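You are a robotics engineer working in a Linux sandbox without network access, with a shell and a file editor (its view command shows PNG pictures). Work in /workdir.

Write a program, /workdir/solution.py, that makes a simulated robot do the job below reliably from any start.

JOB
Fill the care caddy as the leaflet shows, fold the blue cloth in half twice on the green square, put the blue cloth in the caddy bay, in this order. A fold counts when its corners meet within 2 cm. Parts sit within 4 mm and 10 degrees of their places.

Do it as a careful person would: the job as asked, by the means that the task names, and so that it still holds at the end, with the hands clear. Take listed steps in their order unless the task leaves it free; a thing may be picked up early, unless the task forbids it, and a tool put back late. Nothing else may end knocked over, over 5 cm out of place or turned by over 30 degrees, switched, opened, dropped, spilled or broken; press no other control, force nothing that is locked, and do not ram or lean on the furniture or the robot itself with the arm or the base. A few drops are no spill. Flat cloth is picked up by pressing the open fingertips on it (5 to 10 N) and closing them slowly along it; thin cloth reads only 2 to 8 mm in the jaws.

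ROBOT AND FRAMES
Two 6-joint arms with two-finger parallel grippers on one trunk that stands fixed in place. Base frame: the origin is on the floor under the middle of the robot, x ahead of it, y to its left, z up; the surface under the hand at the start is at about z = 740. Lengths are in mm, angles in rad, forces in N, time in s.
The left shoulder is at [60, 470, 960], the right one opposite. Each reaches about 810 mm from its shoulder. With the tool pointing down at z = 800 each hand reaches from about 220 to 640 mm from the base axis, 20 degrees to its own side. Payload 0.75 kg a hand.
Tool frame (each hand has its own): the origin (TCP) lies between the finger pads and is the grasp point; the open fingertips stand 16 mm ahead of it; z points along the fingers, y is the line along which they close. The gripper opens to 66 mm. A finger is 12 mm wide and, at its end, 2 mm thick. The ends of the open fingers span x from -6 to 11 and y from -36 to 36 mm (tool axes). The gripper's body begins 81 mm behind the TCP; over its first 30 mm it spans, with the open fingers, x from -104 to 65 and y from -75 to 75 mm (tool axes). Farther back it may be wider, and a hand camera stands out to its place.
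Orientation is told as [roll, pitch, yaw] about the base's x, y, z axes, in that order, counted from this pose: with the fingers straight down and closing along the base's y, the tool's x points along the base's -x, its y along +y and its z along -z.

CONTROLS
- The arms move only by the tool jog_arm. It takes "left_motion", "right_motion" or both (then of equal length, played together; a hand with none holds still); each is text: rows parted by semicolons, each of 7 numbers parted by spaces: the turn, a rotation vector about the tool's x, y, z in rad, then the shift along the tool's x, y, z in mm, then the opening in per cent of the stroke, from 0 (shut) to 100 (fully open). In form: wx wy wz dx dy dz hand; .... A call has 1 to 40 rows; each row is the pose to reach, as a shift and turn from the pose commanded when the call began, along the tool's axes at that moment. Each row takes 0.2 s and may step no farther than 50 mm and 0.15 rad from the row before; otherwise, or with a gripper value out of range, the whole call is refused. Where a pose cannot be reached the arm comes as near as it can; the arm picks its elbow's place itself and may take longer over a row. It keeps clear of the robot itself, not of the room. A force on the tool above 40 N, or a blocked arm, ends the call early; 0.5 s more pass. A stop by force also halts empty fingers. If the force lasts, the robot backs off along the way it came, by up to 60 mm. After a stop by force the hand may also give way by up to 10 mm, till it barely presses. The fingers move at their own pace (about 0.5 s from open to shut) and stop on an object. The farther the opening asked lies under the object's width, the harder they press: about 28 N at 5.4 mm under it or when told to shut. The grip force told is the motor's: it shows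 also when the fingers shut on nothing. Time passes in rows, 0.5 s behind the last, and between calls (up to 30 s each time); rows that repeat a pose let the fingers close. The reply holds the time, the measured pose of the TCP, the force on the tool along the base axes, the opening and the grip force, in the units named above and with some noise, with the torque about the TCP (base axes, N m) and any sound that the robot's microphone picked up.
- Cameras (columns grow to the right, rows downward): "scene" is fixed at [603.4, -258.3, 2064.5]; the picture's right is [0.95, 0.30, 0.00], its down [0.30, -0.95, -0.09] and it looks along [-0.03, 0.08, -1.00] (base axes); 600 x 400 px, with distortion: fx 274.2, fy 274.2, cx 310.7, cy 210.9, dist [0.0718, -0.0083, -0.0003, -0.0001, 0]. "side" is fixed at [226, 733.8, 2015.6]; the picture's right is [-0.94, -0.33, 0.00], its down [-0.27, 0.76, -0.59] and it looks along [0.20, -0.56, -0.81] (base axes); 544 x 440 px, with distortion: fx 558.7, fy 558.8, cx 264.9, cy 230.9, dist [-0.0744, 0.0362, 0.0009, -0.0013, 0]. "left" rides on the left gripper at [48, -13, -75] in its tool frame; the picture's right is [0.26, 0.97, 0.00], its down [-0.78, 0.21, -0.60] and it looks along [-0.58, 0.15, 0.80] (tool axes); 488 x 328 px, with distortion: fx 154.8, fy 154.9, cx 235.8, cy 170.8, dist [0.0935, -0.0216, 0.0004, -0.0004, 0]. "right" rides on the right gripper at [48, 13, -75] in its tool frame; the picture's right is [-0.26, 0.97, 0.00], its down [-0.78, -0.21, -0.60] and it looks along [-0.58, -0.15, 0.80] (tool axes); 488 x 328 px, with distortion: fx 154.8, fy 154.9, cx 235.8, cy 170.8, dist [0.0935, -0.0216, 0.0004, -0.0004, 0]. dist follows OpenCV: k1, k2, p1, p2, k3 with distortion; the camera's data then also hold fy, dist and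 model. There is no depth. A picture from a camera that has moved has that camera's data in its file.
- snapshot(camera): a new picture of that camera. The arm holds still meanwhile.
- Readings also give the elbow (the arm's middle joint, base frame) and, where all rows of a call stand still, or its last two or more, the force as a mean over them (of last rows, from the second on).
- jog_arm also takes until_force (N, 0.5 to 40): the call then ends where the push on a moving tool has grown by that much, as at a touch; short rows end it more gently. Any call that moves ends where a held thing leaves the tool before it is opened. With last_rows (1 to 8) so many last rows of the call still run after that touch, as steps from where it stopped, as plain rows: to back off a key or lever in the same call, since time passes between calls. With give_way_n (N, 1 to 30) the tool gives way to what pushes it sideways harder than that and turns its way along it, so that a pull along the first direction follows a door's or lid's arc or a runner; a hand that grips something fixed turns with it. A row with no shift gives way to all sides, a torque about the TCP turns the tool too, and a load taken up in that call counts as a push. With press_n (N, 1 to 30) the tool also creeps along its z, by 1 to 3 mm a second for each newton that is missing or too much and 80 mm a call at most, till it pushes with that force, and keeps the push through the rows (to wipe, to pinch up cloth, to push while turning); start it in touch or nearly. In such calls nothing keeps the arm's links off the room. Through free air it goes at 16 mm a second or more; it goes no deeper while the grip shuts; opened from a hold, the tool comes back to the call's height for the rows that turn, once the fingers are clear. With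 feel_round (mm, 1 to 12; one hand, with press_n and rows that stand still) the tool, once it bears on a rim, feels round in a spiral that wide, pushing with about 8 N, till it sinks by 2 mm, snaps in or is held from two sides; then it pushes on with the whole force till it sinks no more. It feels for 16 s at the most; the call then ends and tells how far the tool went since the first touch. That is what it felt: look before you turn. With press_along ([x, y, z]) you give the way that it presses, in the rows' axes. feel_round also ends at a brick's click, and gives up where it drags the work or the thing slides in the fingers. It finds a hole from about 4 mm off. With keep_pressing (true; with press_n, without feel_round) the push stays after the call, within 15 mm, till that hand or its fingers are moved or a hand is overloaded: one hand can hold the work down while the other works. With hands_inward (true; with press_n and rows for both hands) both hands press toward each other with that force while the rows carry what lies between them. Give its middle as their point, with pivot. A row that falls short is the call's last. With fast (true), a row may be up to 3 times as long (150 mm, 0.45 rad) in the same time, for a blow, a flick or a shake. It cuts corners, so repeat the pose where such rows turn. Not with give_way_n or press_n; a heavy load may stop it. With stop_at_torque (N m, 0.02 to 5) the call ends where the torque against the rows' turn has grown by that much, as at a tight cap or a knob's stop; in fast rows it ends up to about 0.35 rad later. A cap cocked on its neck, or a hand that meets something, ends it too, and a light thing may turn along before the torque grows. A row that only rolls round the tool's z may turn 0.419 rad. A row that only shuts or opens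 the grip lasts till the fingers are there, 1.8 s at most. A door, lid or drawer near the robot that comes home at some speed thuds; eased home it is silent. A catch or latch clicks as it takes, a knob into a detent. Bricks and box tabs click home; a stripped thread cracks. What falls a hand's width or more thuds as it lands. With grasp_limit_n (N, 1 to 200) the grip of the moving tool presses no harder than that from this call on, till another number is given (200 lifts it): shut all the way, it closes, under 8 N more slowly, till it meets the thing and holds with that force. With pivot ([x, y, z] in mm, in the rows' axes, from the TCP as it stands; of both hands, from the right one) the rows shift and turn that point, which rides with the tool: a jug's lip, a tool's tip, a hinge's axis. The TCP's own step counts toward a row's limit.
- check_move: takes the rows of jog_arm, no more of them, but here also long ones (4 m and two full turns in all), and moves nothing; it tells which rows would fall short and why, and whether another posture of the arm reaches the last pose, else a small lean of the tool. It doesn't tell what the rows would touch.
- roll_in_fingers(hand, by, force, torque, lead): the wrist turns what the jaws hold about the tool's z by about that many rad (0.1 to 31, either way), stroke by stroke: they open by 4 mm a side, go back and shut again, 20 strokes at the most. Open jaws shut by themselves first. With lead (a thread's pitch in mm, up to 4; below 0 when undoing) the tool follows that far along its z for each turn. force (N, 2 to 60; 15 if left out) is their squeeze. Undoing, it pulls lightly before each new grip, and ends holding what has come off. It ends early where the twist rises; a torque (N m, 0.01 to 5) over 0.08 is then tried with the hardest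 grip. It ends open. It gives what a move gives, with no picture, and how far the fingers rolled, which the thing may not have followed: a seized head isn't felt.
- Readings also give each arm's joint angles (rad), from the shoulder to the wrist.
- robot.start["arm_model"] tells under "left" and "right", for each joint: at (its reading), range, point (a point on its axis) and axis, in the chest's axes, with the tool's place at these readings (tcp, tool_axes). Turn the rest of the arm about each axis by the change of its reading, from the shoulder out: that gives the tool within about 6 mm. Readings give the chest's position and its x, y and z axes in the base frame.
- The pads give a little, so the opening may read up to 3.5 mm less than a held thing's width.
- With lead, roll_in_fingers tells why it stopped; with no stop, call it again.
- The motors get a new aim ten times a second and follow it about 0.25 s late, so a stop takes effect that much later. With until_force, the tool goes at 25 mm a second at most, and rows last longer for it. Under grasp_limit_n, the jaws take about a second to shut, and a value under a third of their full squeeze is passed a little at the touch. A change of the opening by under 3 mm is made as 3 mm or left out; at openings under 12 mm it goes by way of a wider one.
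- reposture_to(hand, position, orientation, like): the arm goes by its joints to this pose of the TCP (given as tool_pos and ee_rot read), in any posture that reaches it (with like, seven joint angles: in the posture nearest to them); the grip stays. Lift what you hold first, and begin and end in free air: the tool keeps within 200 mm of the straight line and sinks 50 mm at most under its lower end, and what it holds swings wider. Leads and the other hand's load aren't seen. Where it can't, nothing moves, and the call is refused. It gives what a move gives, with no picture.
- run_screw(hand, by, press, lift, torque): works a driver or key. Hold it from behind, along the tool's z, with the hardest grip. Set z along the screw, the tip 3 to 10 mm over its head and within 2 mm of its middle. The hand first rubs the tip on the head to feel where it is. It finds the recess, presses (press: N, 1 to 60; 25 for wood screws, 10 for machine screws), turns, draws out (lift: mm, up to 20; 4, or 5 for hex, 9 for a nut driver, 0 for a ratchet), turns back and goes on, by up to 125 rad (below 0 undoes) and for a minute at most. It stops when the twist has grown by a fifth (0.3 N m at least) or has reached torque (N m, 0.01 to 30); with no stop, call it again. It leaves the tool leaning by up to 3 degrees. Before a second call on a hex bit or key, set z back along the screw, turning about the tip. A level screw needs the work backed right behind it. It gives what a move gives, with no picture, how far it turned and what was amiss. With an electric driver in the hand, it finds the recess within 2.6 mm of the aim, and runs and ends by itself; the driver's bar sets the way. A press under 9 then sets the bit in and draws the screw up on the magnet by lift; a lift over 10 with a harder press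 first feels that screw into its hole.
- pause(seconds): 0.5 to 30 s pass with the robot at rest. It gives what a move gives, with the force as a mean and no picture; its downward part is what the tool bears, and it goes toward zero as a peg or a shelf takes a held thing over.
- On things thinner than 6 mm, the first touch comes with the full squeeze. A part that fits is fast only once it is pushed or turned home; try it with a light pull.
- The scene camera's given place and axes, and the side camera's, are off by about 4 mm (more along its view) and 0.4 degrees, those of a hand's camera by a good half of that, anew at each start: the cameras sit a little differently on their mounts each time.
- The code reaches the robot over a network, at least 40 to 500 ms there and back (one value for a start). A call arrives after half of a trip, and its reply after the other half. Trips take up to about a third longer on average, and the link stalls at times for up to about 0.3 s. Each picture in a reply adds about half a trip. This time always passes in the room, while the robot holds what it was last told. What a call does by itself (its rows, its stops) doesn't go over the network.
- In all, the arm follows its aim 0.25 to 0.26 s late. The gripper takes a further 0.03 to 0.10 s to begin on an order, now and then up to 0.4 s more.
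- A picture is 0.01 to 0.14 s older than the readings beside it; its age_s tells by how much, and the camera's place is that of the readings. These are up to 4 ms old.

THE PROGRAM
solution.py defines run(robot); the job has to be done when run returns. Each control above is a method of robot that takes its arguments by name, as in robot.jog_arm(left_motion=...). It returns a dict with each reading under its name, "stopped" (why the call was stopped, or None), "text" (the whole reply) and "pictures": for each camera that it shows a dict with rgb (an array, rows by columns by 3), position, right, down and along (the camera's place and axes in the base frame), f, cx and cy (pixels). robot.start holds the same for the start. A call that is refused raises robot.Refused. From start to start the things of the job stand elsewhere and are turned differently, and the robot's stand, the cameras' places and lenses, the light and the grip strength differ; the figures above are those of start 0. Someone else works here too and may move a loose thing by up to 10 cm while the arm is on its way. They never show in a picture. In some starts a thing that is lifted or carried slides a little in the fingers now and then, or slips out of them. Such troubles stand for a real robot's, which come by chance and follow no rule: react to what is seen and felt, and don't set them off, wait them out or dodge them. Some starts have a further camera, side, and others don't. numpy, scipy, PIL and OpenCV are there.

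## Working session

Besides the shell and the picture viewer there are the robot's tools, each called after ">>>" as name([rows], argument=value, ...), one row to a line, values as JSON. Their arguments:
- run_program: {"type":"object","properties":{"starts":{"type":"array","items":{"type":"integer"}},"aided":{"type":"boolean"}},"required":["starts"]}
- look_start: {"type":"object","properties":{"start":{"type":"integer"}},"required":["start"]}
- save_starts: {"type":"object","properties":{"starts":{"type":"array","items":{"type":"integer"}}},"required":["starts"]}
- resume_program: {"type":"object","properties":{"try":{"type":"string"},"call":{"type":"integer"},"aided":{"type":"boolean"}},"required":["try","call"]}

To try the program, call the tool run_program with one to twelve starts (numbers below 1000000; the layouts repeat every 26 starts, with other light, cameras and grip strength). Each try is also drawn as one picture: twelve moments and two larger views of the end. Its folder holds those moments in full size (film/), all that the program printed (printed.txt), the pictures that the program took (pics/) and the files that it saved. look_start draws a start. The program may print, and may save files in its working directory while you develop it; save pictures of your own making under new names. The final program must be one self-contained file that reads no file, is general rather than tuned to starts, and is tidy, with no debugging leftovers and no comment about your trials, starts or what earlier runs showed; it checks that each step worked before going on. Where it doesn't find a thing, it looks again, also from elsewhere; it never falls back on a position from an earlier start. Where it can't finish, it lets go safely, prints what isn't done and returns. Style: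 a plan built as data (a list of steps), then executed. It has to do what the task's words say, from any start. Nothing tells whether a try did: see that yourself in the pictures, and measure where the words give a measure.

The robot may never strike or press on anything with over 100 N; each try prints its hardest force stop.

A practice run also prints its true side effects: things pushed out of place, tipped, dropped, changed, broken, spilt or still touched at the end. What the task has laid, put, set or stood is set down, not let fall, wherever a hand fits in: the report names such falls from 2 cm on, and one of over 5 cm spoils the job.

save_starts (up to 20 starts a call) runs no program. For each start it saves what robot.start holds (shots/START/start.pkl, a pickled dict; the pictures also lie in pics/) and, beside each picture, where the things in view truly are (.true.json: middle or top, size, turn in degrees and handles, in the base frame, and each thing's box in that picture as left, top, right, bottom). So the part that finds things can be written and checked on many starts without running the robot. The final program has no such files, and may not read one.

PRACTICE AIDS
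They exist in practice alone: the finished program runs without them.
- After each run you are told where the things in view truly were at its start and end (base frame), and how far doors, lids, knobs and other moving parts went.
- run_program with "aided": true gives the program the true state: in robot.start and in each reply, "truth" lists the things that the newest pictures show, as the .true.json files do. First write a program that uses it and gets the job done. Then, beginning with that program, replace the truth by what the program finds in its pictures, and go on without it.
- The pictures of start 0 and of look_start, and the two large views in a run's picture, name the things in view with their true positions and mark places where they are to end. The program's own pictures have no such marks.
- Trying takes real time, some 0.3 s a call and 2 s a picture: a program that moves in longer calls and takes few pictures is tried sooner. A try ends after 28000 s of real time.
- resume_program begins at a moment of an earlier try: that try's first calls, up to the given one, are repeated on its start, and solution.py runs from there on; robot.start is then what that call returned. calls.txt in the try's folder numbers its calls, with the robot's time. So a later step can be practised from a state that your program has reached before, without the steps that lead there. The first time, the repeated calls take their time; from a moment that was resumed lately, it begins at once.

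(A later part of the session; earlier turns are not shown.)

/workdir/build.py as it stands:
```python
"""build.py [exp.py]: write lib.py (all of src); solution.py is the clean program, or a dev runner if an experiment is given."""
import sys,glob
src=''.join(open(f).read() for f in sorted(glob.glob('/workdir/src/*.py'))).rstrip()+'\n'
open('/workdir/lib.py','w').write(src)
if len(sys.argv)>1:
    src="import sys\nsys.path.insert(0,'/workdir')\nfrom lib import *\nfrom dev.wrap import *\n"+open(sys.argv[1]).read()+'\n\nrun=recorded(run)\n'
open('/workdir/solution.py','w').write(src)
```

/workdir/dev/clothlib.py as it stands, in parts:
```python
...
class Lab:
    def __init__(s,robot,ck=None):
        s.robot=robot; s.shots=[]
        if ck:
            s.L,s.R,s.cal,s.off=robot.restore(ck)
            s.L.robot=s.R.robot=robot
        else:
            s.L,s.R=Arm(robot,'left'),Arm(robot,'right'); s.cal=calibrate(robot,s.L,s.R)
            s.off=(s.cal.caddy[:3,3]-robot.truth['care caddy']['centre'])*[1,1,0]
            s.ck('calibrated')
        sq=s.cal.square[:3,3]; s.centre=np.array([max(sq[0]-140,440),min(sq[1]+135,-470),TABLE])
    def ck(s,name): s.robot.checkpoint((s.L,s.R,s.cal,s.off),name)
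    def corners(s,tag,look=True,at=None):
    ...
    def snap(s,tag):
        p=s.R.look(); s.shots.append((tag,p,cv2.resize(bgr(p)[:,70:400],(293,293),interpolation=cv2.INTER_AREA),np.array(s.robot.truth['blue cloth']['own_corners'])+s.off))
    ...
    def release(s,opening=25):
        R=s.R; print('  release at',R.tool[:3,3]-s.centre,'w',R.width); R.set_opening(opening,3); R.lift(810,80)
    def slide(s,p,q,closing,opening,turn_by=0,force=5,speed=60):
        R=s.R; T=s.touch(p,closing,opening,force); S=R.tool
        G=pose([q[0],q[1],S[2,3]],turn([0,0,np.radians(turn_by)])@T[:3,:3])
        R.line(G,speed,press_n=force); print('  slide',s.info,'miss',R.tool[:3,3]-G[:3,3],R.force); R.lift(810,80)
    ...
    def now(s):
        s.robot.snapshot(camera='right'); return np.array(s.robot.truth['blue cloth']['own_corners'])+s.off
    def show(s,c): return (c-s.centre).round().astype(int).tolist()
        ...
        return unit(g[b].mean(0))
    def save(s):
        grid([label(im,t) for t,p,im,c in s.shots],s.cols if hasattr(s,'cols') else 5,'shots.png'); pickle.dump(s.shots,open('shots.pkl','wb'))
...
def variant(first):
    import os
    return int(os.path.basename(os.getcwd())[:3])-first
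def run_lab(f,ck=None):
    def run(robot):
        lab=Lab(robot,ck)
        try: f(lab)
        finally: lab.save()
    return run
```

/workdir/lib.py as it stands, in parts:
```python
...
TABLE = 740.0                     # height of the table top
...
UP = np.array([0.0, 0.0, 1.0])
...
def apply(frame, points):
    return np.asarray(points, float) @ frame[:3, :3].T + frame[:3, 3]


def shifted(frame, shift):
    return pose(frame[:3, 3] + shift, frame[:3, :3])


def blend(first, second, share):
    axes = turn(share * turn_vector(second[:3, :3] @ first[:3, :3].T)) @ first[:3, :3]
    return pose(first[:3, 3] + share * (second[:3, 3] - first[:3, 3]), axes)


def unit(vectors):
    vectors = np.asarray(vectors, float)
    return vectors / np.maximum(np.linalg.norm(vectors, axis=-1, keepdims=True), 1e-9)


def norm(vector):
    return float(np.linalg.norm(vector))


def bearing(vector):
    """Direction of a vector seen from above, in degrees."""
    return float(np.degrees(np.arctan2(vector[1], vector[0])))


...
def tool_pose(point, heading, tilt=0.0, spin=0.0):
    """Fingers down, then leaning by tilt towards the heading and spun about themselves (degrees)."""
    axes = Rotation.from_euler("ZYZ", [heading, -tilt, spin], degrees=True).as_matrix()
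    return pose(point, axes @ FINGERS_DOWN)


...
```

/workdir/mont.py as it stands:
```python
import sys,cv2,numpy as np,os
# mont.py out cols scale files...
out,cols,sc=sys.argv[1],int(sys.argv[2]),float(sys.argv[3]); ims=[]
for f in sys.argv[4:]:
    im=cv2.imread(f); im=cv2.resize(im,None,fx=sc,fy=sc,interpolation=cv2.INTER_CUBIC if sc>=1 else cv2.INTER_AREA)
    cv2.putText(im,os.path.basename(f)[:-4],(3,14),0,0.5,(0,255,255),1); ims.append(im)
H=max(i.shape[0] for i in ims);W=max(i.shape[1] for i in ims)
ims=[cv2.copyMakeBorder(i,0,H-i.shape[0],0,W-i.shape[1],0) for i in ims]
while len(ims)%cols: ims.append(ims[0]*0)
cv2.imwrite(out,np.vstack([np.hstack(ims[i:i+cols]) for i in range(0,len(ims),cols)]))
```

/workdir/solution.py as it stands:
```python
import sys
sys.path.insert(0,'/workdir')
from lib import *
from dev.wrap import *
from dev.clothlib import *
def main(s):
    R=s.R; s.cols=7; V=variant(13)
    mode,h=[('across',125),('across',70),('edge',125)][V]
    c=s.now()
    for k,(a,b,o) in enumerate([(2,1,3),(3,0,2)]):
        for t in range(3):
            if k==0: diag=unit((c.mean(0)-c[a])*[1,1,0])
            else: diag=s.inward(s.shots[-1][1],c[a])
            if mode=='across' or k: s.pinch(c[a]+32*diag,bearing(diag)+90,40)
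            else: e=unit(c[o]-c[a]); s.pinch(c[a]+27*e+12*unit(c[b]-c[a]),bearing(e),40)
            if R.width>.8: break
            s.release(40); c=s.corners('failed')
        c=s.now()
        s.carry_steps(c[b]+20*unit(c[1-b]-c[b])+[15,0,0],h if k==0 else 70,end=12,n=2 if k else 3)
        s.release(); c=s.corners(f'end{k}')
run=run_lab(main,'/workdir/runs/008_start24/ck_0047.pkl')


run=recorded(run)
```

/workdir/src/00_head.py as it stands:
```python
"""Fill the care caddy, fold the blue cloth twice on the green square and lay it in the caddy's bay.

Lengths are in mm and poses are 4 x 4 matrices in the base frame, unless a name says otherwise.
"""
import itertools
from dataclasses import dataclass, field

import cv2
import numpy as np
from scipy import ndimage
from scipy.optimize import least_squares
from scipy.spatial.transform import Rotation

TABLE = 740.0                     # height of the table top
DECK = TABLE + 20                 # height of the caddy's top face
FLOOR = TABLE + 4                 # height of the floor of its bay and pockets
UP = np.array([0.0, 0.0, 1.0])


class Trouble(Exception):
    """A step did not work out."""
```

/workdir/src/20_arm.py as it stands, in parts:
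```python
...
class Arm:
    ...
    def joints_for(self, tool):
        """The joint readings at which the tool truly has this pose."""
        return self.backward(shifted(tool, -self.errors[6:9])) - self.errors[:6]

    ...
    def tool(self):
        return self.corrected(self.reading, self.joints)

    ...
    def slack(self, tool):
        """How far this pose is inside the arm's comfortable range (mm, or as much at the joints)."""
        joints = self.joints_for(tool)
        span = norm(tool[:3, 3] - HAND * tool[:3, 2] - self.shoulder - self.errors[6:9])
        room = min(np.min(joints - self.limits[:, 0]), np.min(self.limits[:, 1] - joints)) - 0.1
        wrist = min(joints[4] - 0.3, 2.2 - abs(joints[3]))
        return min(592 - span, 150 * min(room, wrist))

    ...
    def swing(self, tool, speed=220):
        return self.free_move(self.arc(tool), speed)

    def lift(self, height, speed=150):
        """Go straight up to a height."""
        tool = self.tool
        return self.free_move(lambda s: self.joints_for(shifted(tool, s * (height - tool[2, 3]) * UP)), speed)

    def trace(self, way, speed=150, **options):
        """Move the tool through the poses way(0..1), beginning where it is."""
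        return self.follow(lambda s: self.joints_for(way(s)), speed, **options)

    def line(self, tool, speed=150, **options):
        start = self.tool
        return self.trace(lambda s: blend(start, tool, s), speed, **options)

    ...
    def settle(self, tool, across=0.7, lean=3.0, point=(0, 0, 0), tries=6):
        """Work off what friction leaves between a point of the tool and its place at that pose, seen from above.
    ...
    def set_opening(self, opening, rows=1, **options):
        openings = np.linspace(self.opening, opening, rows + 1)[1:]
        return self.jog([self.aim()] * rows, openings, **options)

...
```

```bash
cd /workdir; python - <<'E'
s=open('dev/clothlib.py').read()
s=s.replace('''    def save(s):''','''    TIP=np.array([2,0,16.])
    def tip_pose(s,p,heading,lean=0,flip=None):
        Ts=[tool_pose((0,0,0),heading,lean,sp) for sp in(0,180)]; Ts=[shifted(T,p-apply(T,s.TIP)) for T in Ts]
        return Ts[flip] if flip is not None else min(Ts,key=lambda T:abs(s.R.joints_for(T)[5]))
    def tip(s): return apply(s.R.tool,s.TIP)
    def press(s,opening,rows,force): s.R.set_opening(opening,rows,press_n=force,press_along=[round(float(v),4) for v in -s.R.tool[2,:3]])
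    def pinch2(s,p,heading,lean=0,opening=36,force=7,flip=None):
        """closing axis is across the heading"""
        R=s.R; T=s.tip_pose(np.r_[p[:2],TABLE+9+7*np.sin(np.radians(abs(lean)))],heading,lean,flip)
        R.opening=opening; R.swing(shifted(T,[0,0,45])); R.line(T,80); R.settle(T,2.5,.3,s.TIP,tries=3); z0=s.tip()[2]
        s.press(opening,12,force); a=s.tip(); tilt=np.degrees(R.tool[2,1]); s.press(0,10,force)
        print('  pinch slack %.0f z %.1f %.1f tilt %.1f w %.1f'%(R.slack(T),z0,a[2],tilt,R.width),(a-p)[:2],(s.tip()-p)[:2]); return R.width>.8
    def sweep(s,pts,G,speed=70):
        """tip through the points, turning evenly to the axes of G"""
        R=s.R; S=R.tool; pts=np.array([s.tip(),*pts]); t=np.cumsum([0,*np.linalg.norm(np.diff(pts,axis=0),axis=1)]); t/=t[-1]
        def way(u):
            T=blend(S,G,u); return shifted(T,np.array([np.interp(u,t,x) for x in pts.T])-apply(T,s.TIP))
        R.trace(way,speed)
    def save(s):''')
s=s.replace("s.L.robot=s.R.robot=robot","s.L.robot=s.R.robot=robot; s.off=(s.cal.square[:3,3]-robot.truth['green square']['top'])*[1,1,0]")
open('dev/clothlib.py','w').write(s)
E
cat > exp/cloth6.py <<'E'
from dev.clothlib import *
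def main(s):
    R=s.R; s.cols=7; V=variant(16); a0,a1=[(25,50),(0,0)][V]
    for t in range(3):
        c=s.now(); A,B,D=c[3],c[2],c[0]
        A,B,D,C=c[3],c[0],c[2],c[1]      # far-left corner A, moving edge A-B, fold towards -y
        e=unit((B-A)*[1,1,0]); d=unit((D-A)*[1,1,0])
        if s.pinch2(A+23*e+8*d,bearing(d),a0,34): break
        s.release(34)
    flip=int(R.tool[:3,0]@d>0); s.snap('pinched'); c=s.shots[-1][3]; print(s.show(c))
    M=(c[3]+c[2])/2; m=c.mean(0); q=m+45*d-15*e; q[2]=TABLE+10
    G=s.tip_pose(q,bearing(d)-50,-a1,flip); print('slack',R.slack(G))
    s.sweep([(s.tip()+q)/2+UP*90,q],G); s.snap('carried'); print((s.tip()-s.centre),s.show(s.shots[-1][3]))
    s.release(); c=s.corners('dog ear'); s.ck('dog ear')
    for f in(2,5) if V==0 else ():
        inw=unit((c[0]/3+M*2/3-c[3])*[1,1,0]); p=c[3]+30*inw
        s.slide(p,p-20*inw,bearing(inw)+90,0,force=f,speed=25); c=s.corners(f'slide {f}')
    inw=unit((c[0]/3+M*2/3-c[3])*[1,1,0])
    s.pinch2(c[3]+35*inw,bearing(inw),0,34); s.snap('top pinch'); R.lift(R.tool[2,3]+35,50); s.snap('lifted'); print(R.width,s.show(s.shots[-1][3]))
run=run_lab(main,'/workdir/runs/008_start24/ck_0047.pkl')
E
python build.py exp/cloth6.py
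```

```text
(no output)
```

>>> resume_program(try="008_start24", call=47, aided=true)

```text
start 24: the program ran to its end; ended at 258 s after 54 calls; force stops 0; side effects: none; picture: runs/016_start24/film.png
truly, at the start (base frame, mm): grease tub middle [373.0, 199.0, 764.0], turned 75.0 degrees; oil bottle middle [365.0, 24.0, 785.0], turned -178.0 degrees; red nozzle brush middle [331.0, -69.0, 793.0], turned -57.0 degrees; yellow nozzle brush middle [345.0, -159.0, 793.0], turned -97.0 degrees; purple nozzle brush middle [284.0, -88.0, 793.0], turned -58.0 degrees; grease tub lid middle [318.0, 100.0, 746.0], turned 104.0 degrees; oil bottle cap middle [329.0, -208.0, 749.0], turned 140.0 degrees; blue cloth middle [506.0, -219.0, 741.0], its own corners [[357.0, -76.0, 741.0], [363.0, -357.0, 741.0], [646.0, -356.0, 741.0], [641.0, -76.0, 743.0]], 100% lying open; green square top [577.0, -565.0, 740.0], turned 90.0 degrees; caddy bay top [512.0, 50.0, 744.0], turned 90.0 degrees; care caddy middle [512.0, 105.0, 750.0], turned -90.0 degrees; caddy leaflet middle [747.0, 32.0, 873.0], turned -91.0 degrees
truly, at the end (base frame, mm): grease tub middle [373.0, 199.0, 764.0], turned 75.0 degrees; oil bottle middle [365.0, 24.0, 785.0], turned -178.0 degrees; red nozzle brush middle [331.0, -69.0, 793.0], turned -57.0 degrees; yellow nozzle brush middle [345.0, -159.0, 793.0], turned -97.0 degrees; purple nozzle brush middle [284.0, -88.0, 793.0], turned -58.0 degrees; grease tub lid middle [318.0, 100.0, 746.0], turned 104.0 degrees; oil bottle cap middle [328.0, -212.0, 749.0], turned -88.0 degrees; blue cloth middle [499.0, -426.0, 741.0], its own corners [[372.0, -267.0, 741.0], [342.0, -547.0, 741.0], [624.0, -574.0, 741.0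], [639.0, -296.0, 744.0]], 100% lying open; green square top [577.0, -565.0, 740.0], turned 90.0 degrees; caddy bay top [512.0, 50.0, 744.0], turned 90.0 degrees; caddy leaflet middle [747.0, 32.0, 873.0], turned -91.0 degrees; fuse carton middle [562.0, 663.0, 750.0], turned -96.0 degrees; white spares box right front ear middle [480.0, 770.0, 741.0], turned to -0.0 degrees (shut 90.0, open 0.0); care caddy middle [512.0, 105.0, 750.0], turned -90.0 degrees; filter cartridge middle [652.0, 668.0, 750.0], turned -90.0 degrees
truly, parts that move: white spares box right front ear turns from 90 (shut) to 0 (open) degrees: -0 at the start, -0 to -0 on the way, -0 at the end
  pinch slack 23 z 748.9 742.9 tilt -0.7 w 0.0 [2.3 0.5] [5.5 1.3]
  release at [127.8 144.6  16. ] w 0.0
  pinch slack 20 z 759.3 742.7 tilt -0.7 w 0.0 [2.9 0.2] [5.5 0.7]
  release at [133.8 143.6  16.6] w 0.0
  pinch slack 13 z 755.8 742.4 tilt -1.1 w 0.0 [5.7 1.6] [10.   2.2]
  release at [146.1 147.3  15.4] w 0.0
[[-118, 162, 1], [-133, -119, 1], [150, -136, 1], [158, 143, 3]]
slack 33.644283339130226
[ 32.5 -30.2  16.5] [[-118, 162, 1], [-133, -119, 1], [150, -136, 1], [158, 143, 3]]
  release at [ 23.5 -37.1  28. ] w 33.6
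dog ear [[-118, 162, 1], [-133, -119, 1], [150, -136, 1], [158, 143, 3]] top 743.0 open 1.0
== checkpoint 79 dog ear
  slide z 767.5 757.7 tilt 0.1 miss [ 2.4 -2.1  0.1] [-15.9  -3.9   7. ]
slide 2 [[-105, 176, 1], [-121, -105, 1], [162, -126, 1], [175, 154, 3]] top 743.0 open 1.0
  slide z 769.0 757.8 tilt -0.4 miss [ 4.  -2.3 -0. ] [-17.   -5.4   8.3]
slide 5 [[-87, 190, 1], [-109, -91, 1], [174, -116, 1], [191, 164, 3]] top 743.0 open 1.0
  pinch slack 21 z 750.4 741.6 tilt -0.3 w 0.0 [1.5 0.5] [3.8 1. ]
0.0 [[-66, 203, 1], [-96, -77, 1], [186, -104, 1], [201, 174, 4]]
calls 54 wall 139 cpu 1
```

>>> resume_program(try="008_start24", call=47, aided=true)

```text
start 24: the program ran to its end; ended at 184 s after 21 calls; force stops 0; side effects: none; picture: runs/017_start24/film.png
truly, at the start (base frame, mm): grease tub middle [373.0, 199.0, 764.0], turned 75.0 degrees; oil bottle middle [365.0, 24.0, 785.0], turned -178.0 degrees; red nozzle brush middle [331.0, -69.0, 793.0], turned -57.0 degrees; yellow nozzle brush middle [345.0, -159.0, 793.0], turned -97.0 degrees; purple nozzle brush middle [284.0, -88.0, 793.0], turned -58.0 degrees; grease tub lid middle [318.0, 100.0, 746.0], turned 104.0 degrees; oil bottle cap middle [329.0, -208.0, 749.0], turned 140.0 degrees; blue cloth middle [506.0, -219.0, 741.0], its own corners [[357.0, -76.0, 741.0], [363.0, -357.0, 741.0], [646.0, -356.0, 741.0], [641.0, -76.0, 743.0]], 100% lying open; green square top [577.0, -565.0, 740.0], turned 90.0 degrees; caddy bay top [512.0, 50.0, 744.0], turned 90.0 degrees; care caddy middle [512.0, 105.0, 750.0], turned -90.0 degrees; caddy leaflet middle [747.0, 32.0, 873.0], turned -91.0 degrees
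truly, at the end (base frame, mm): grease tub middle [373.0, 199.0, 764.0], turned 75.0 degrees; oil bottle middle [365.0, 24.0, 785.0], turned -178.0 degrees; red nozzle brush middle [331.0, -69.0, 793.0], turned -57.0 degrees; yellow nozzle brush middle [345.0, -159.0, 793.0], turned -97.0 degrees; purple nozzle brush middle [284.0, -88.0, 793.0], turned -58.0 degrees; grease tub lid middle [318.0, 100.0, 746.0], turned 104.0 degrees; oil bottle cap middle [328.0, -212.0, 749.0], turned -88.0 degrees; blue cloth middle [468.0, -451.0, 741.0], its own corners [[334.0, -299.0, 741.0], [317.0, -580.0, 741.0], [600.0, -593.0, 741.0], [606.0, -317.0, 743.0]], 100% lying open; green square top [577.0, -565.0, 740.0], turned 90.0 degrees; caddy bay top [512.0, 50.0, 744.0], turned 90.0 degrees; fuse carton middle [562.0, 663.0, 750.0], turned -96.0 degrees; caddy leaflet middle [747.0, 32.0, 873.0], turned -91.0 degrees; white spares box right front ear middle [480.0, 770.0, 741.0], turned to -0.0 degrees (shut 90.0, open 0.0); care caddy middle [512.0, 105.0, 750.0], turned -90.0 degrees; filter cartridge middle [652.0, 668.0, 750.0], turned -90.0 degrees
truly, parts that move: white spares box right front ear turns from 90 (shut) to 0 (open) degrees: -0 at the start, -0 to -0 on the way, -0 at the end
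  pinch slack 45 z 746.5 741.7 tilt -0.4 w 4.0 [ 2.1 -0.5] [3.5 1.2]
[[-117, 163, 1], [-132, -118, 1], [152, -135, 1], [154, 143, 2]]
slack 64.33276965664477
   [55] stopped in row 5 (right hand): the held thing left the tool; the commanded pose is now the measured one ['stopped in row 5 (right hand): the held thing left the tool; the commanded pose is now the measured one']
[108.4 106.9  29.4] [[-117, 163, 1], [-132, -118, 1], [152, -135, 1], [156, 143, 3]]
  release at [108.7 109.   45.4] w 0.0
dog ear [[-117, 163, 1], [-132, -118, 1], [152, -135, 1], [156, 143, 3]] top 748.0 open 1.0
== checkpoint 60 dog ear
  pinch slack 43 z 751.4 741.8 tilt -0.3 w 0.0 [4.4 0.8] [4.7 1.1]
0.0 [[-104, 171, 1], [-121, -110, 1], [162, -123, 1], [168, 153, 3]]
calls 21 wall 57 cpu 1
```

```bash
cd /workdir; python mont.py v/a.png 1 0.68 runs/01[67]_start24/shots.png
```

```text
(no output)
```

View /workdir/v/a.png

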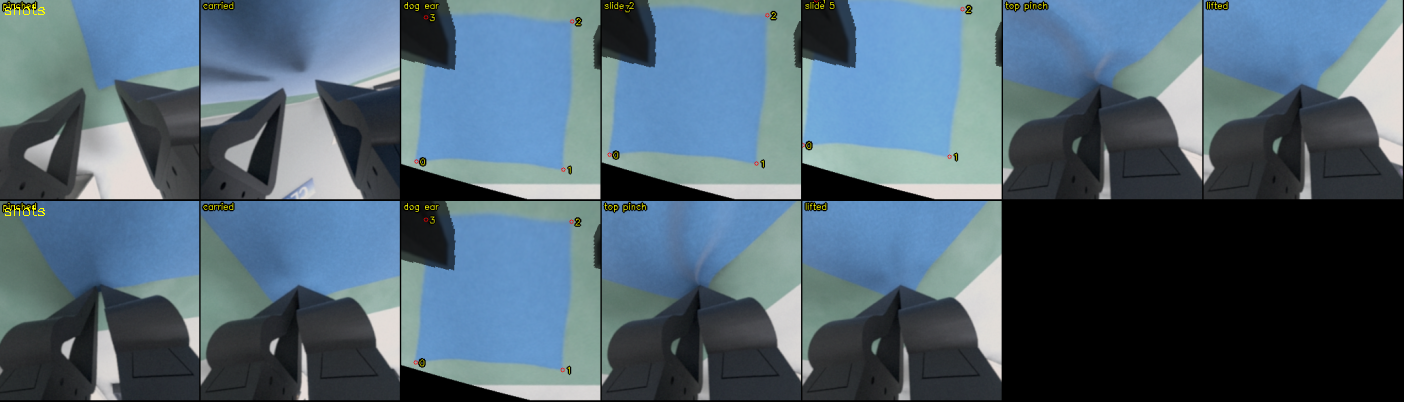

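```bash
cd /workdir && ls && wc -l src/* dev/* exp/* && cat src/00_head.py src/10_geometry.py src/20_arm.py
```

```text
__pycache__
build.py
dev
exp
lib.py
model16.pkl
model2.pkl
mont.py
old
pics
runs
shots
solution.py
src
start0
summ.py
t.py
v
     23 src/00_head.py
     72 src/10_geometry.py
    207 src/20_arm.py
     70 src/25_gripper.py
    158 src/30_picture.py
    231 src/40_calibration.py
      0 dev/__pycache__
    101 dev/clothlib.py
     54 dev/kin.py
     20 dev/recal.py
     16 dev/replay.py
     22 dev/t_cam.py
     15 dev/view.py
     28 dev/wrap.py
     44 exp/cloth1.py
     21 exp/cloth2.py
     15 exp/cloth3.py
     13 exp/cloth4.py
     17 exp/cloth5.py
     20 exp/cloth6.py
     29 exp/model.py
   1176 totalwc: dev/__pycache__: Is a directory
```

```bash
cd /workdir && cat dev/clothlib.py exp/cloth6.py dev/wrap.py build.py dev/view.py
```

```text
from dev.view import *
import pickle
class Lab:
    def __init__(s,robot,ck=None):
        s.robot=robot; s.shots=[]
        if ck:
            s.L,s.R,s.cal,s.off=robot.restore(ck)
            s.L.robot=s.R.robot=robot; s.off=(s.cal.square[:3,3]-robot.truth['green square']['top'])*[1,1,0]
        else:
            s.L,s.R=Arm(robot,'left'),Arm(robot,'right'); s.cal=calibrate(robot,s.L,s.R)
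            s.off=(s.cal.caddy[:3,3]-robot.truth['care caddy']['centre'])*[1,1,0]
            s.ck('calibrated')
        sq=s.cal.square[:3,3]; s.centre=np.array([max(sq[0]-140,440),min(sq[1]+135,-470),TABLE])
    def ck(s,name): s.robot.checkpoint((s.L,s.R,s.cal,s.off),name)
    def corners(s,tag,look=True,at=None):
        R=s.R
        if look:
            at=s.centre if at is None else at
            R.opening=66; R.swing(tool_pose([at[0]-30,at[1],1060],0,-5)); p=R.look()
        else: s.robot.snapshot(camera='scene')
        t=s.robot.truth['blue cloth']; c=np.array(t['own_corners'])+s.off
        print(tag,(c-s.centre).round().astype(int).tolist(),'top',t['top_z'],'open',t.get('lies_open'))
        if look:
            xr,yr=(at[0]-190,at[0]+190),(at[1]-190,at[1]+190); im=top(p,xr,yr,1.3)
            for k,q in enumerate(c): cv2.circle(im,top_px(q,xr,yr,1.3),3,(0,0,255),1); label(im,k,tuple(np.add(top_px(q,xr,yr,1.3),5).tolist()))
            s.shots.append((tag,p,im,c))
        return c
    def snap(s,tag):
        p=s.R.look(); s.shots.append((tag,p,cv2.resize(bgr(p)[:,70:400],(293,293),interpolation=cv2.INTER_AREA),np.array(s.robot.truth['blue cloth']['own_corners'])+s.off))
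    def best(s,p,closing):
        return min([tool_pose(p,closing-90+k,0) for k in(0,180)],key=lambda T:abs(s.R.joints_for(T)[5]))
    def touch(s,p,closing,opening,force=7):
        R=s.R; T=s.best([p[0],p[1],TABLE+FINGERTIP+9],closing)
        R.opening=opening; R.swing(shifted(T,[0,0,50])); R.line(T,80); R.settle(T,3,.3,tries=3)
        z0=R.tool[2,3]; R.set_opening(opening,12,press_n=force)
        s.info='z %.1f %.1f tilt %.1f'%(z0,R.tool[2,3],np.degrees(R.tool[2,1]))
        return T
    def pinch(s,p,closing,opening=36,force=7,rows=10):
        R=s.R; T=s.touch(p,closing,opening,force); R.set_opening(0,rows,press_n=force)
        print('  pinch',s.info,'w',R.width,'xy',R.tool[:2,3]-T[:2,3]); return T
    def release(s,opening=25):
        R=s.R; print('  release at',R.tool[:3,3]-s.centre,'w',R.width); R.set_opening(opening,3); R.lift(810,80)
    def slide(s,p,q,closing,opening,turn_by=0,force=5,speed=60):
        R=s.R; T=s.touch(p,closing,opening,force); S=R.tool
        G=pose([q[0],q[1],S[2,3]],turn([0,0,np.radians(turn_by)])@T[:3,:3])
        R.line(G,speed,press_n=force); print('  slide',s.info,'miss',R.tool[:3,3]-G[:3,3],R.force); R.lift(810,80)
    def carry(s,q,height=1.0,end=8,turn_by=0,lean=0):
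        R=s.R; S=R.tool; d=(q-S[:3,3])*[1,1,0]; span=norm(d); ax=np.cross(unit(d),UP)
        def way(u):
            h=height*span/2*(1-abs(2*u-1)**1.4)+end*min(1,4*u)
            return pose(S[:3,3]+d*u+UP*h,turn(ax*np.radians(lean)*u)@turn([0,0,np.radians(turn_by)*u])@S[:3,:3])
        R.trace(way,80)
    def now(s):
        s.robot.snapshot(camera='right'); return np.array(s.robot.truth['blue cloth']['own_corners'])+s.off
    def show(s,c): return (c-s.centre).round().astype(int).tolist()
    def carry_steps(s,q,height,end=8,n=4,lean=0,power=1.4):
        R=s.R; S=R.tool; d=(q-S[:3,3])*[1,1,0]; ax=np.cross(unit(d),UP)
        def way(u): return pose(S[:3,3]+d*u+UP*(height*(1-abs(2*u-1)**power)+end*min(1,4*u)),turn(ax*np.radians(lean)*u)@S[:3,:3])
        for k in range(n):
            R.trace(lambda u:way((k+u)/n),70); s.snap(f'carry {k}'); print('   ',(R.tool[:3,3]-s.centre).round(),R.width,s.show(s.shots[-1][3]))
    def inward(s,p,corner,r=45):
        g=table_grid((-r,r),(-r,r),2,0).reshape(-1,3); g=g[np.hypot(g[:,0],g[:,1])<r]; uv=p.pixels(g+corner*[1,1,0]+[0,0,TABLE+2])
        b=(signal_of(p.sample(p.rgb,uv),'blue')>.12)&p.shows(uv)
        return unit(g[b].mean(0))
    TIP=np.array([2,0,16.])
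    def tip_pose(s,p,heading,lean=0,flip=None):
        Ts=[tool_pose((0,0,0),heading,lean,sp) for sp in(0,180)]; Ts=[shifted(T,p-apply(T,s.TIP)) for T in Ts]
        return Ts[flip] if flip is not None else min(Ts,key=lambda T:abs(s.R.joints_for(T)[5]))
    def tip(s): return apply(s.R.tool,s.TIP)
    def press(s,opening,rows,force): s.R.set_opening(opening,rows,press_n=force,press_along=[round(float(v),4) for v in -s.R.tool[2,:3]])
    def pinch2(s,p,heading,lean=0,opening=36,force=7,flip=None):
        """closing axis is across the heading"""
        R=s.R; T=s.tip_pose(np.r_[p[:2],TABLE+9+7*np.sin(np.radians(abs(lean)))],heading,lean,flip)
        R.opening=opening; R.swing(shifted(T,[0,0,45])); R.line(T,80); R.settle(T,2.5,.3,s.TIP,tries=3); z0=s.tip()[2]
        s.press(opening,12,force); a=s.tip(); tilt=np.degrees(R.tool[2,1]); s.press(0,10,force)
        print('  pinch slack %.0f z %.1f %.1f tilt %.1f w %.1f'%(R.slack(T),z0,a[2],tilt,R.width),(a-p)[:2],(s.tip()-p)[:2]); return R.width>.8
    def sweep(s,pts,G,speed=70):
        """tip through the points, turning evenly to the axes of G"""
        R=s.R; S=R.tool; pts=np.array([s.tip(),*pts]); t=np.cumsum([0,*np.linalg.norm(np.diff(pts,axis=0),axis=1)]); t/=t[-1]
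        def way(u):
            T=blend(S,G,u); return shifted(T,np.array([np.interp(u,t,x) for x in pts.T])-apply(T,s.TIP))
        R.trace(way,speed)
    def save(s):
        grid([label(im,t) for t,p,im,c in s.shots],s.cols if hasattr(s,'cols') else 5,'shots.png'); pickle.dump(s.shots,open('shots.pkl','wb'))
    def onto_square(s):
        c=s.corners('start',False)
        for k in range(2):
            order=np.argsort(c[:,1]); edge=c[order[:2]].mean(0); mid=c.mean(0); inward=unit((mid-edge)*[1,1,0])
            p=edge+40*inward; q=s.centre+[0,-100,0]
            if k and norm((p-q)[:2])<15 and abs(bearing(inward)-90)<12: break
            s.slide(p,q,bearing(inward)+90,60,90-bearing(inward)); c=s.corners('slid')
        return c
def variant(first):
    import os
    return int(os.path.basename(os.getcwd())[:3])-first
def run_lab(f,ck=None):
    def run(robot):
        lab=Lab(robot,ck)
        try: f(lab)
        finally: lab.save()
    return run
from dev.clothlib import *
def main(s):
    R=s.R; s.cols=7; V=variant(16); a0,a1=[(25,50),(0,0)][V]
    for t in range(3):
        c=s.now(); A,B,D=c[3],c[2],c[0]
        A,B,D,C=c[3],c[0],c[2],c[1]      # far-left corner A, moving edge A-B, fold towards -y
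        e=unit((B-A)*[1,1,0]); d=unit((D-A)*[1,1,0])
        if s.pinch2(A+23*e+8*d,bearing(d),a0,34): break
        s.release(34)
    flip=int(R.tool[:3,0]@d>0); s.snap('pinched'); c=s.shots[-1][3]; print(s.show(c))
    M=(c[3]+c[2])/2; m=c.mean(0); q=m+45*d-15*e; q[2]=TABLE+10
    G=s.tip_pose(q,bearing(d)-50,-a1,flip); print('slack',R.slack(G))
    s.sweep([(s.tip()+q)/2+UP*90,q],G); s.snap('carried'); print((s.tip()-s.centre),s.show(s.shots[-1][3]))
    s.release(); c=s.corners('dog ear'); s.ck('dog ear')
    for f in(2,5) if V==0 else ():
        inw=unit((c[0]/3+M*2/3-c[3])*[1,1,0]); p=c[3]+30*inw
        s.slide(p,p-20*inw,bearing(inw)+90,0,force=f,speed=25); c=s.corners(f'slide {f}')
    inw=unit((c[0]/3+M*2/3-c[3])*[1,1,0])
    s.pinch2(c[3]+35*inw,bearing(inw),0,34); s.snap('top pinch'); R.lift(R.tool[2,3]+35,50); s.snap('lifted'); print(R.width,s.show(s.shots[-1][3]))
run=run_lab(main,'/workdir/runs/008_start24/ck_0047.pkl')
import pickle, time, sys, traceback, glob, os
import numpy as np
np.set_printoptions(linewidth=200,suppress=True,precision=1)
class Rec:
    def __init__(s,robot): s._r=robot; s.start=robot.start; s.Refused=robot.Refused; s.log=[]; s.base=0; s.truth={t['name']:t for t in robot.start.get('truth',[])}
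    def __reduce__(s): return (dict,())
    def __getattr__(s,n):
        if n.startswith('_'): raise AttributeError(n)
        def call(**kw):
            r=getattr(s._r,n)(**kw); s.log.append((n,kw,r))
            for t in r.get('truth',[]) or []: s.truth[t['name']]=t
            extra=[l for l in r['text'].split('\n') if not l.startswith(('left_','right_','chest','clock','left joints','right joints','taken','stops so far'))]
            if extra or r['stopped']: print('   [%d]'%(s.base+len(s.log)),r['stopped'],extra)
            return r
        return call
    def checkpoint(s,state,name=''):
        import lib
        n=s.base+len(s.log); print(f'== checkpoint {n} {name}')
        pickle.dump((n,state,s.truth,s.log[-1][2].get('clock')),open(f'ck_{n:04d}.pkl','wb'))
    def restore(s,path):
        s.base,state,s.truth,_=pickle.load(open(path,'rb')); return state
def recorded(f):
    def g(robot):
        r=Rec(robot); t=time.time()
        try: f(r)
        except Exception: traceback.print_exc(file=sys.stdout)
        finally: pickle.dump((r.start,r.log),open('log.pkl','wb')); print('calls %d wall %.0f cpu %.0f'%(len(r.log),time.time()-t,time.process_time()))
    return g
"""build.py [exp.py]: write lib.py (all of src); solution.py is the clean program, or a dev runner if an experiment is given."""
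import sys,glob
src=''.join(open(f).read() for f in sorted(glob.glob('/workdir/src/*.py'))).rstrip()+'\n'
open('/workdir/lib.py','w').write(src)
if len(sys.argv)>1:
    src="import sys\nsys.path.insert(0,'/workdir')\nfrom lib import *\nfrom dev.wrap import *\n"+open(sys.argv[1]).read()+'\n\nrun=recorded(run)\n'
open('/workdir/solution.py','w').write(src)
from lib import *
def bgr(p,gain=200,gam=.8): return (p.rgb[...,::-1].clip(0,9)**gam*gain).clip(0,255).astype(np.uint8).copy()
def grid(ims,cols,out='/workdir/v/a.png',sc=1):
    ims=[cv2.resize(i,None,fx=sc,fy=sc,interpolation=cv2.INTER_AREA if sc<1 else cv2.INTER_CUBIC) for i in ims]
    H=max(i.shape[0] for i in ims);W=max(i.shape[1] for i in ims)
    ims=[cv2.copyMakeBorder(i,0,H-i.shape[0]+2,0,W-i.shape[1]+2,0) for i in ims]
    while len(ims)%cols: ims.append(ims[0]*0)
    cv2.imwrite(out,np.vstack([np.hstack(ims[i:i+cols]) for i in range(0,len(ims),cols)]))
def label(im,t,at=(3,12)): cv2.putText(im,str(t),at,0,.42,(0,0,0),3); cv2.putText(im,str(t),at,0,.42,(0,255,255),1); return im
def top(p,xr,yr,res=1.5,z=TABLE,gain=200):
    """view from above: x up, y to the left"""
    x,y=np.meshgrid(np.arange(xr[1],xr[0],-res),np.arange(yr[1],yr[0],-res),indexing='ij')
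    uv=p.pixels(np.stack([x,y,x*0+z],-1)); im=p.sample(p.rgb,uv)*(0.3+0.7*p.shows(uv))[...,None]
    return (im[...,::-1].clip(0,9)**.8*gain).clip(0,255).astype(np.uint8).copy()
def top_px(P,xr,yr,res=1.5): return (int(round((yr[1]-P[1])/res)),int(round((xr[1]-P[0])/res)))
```

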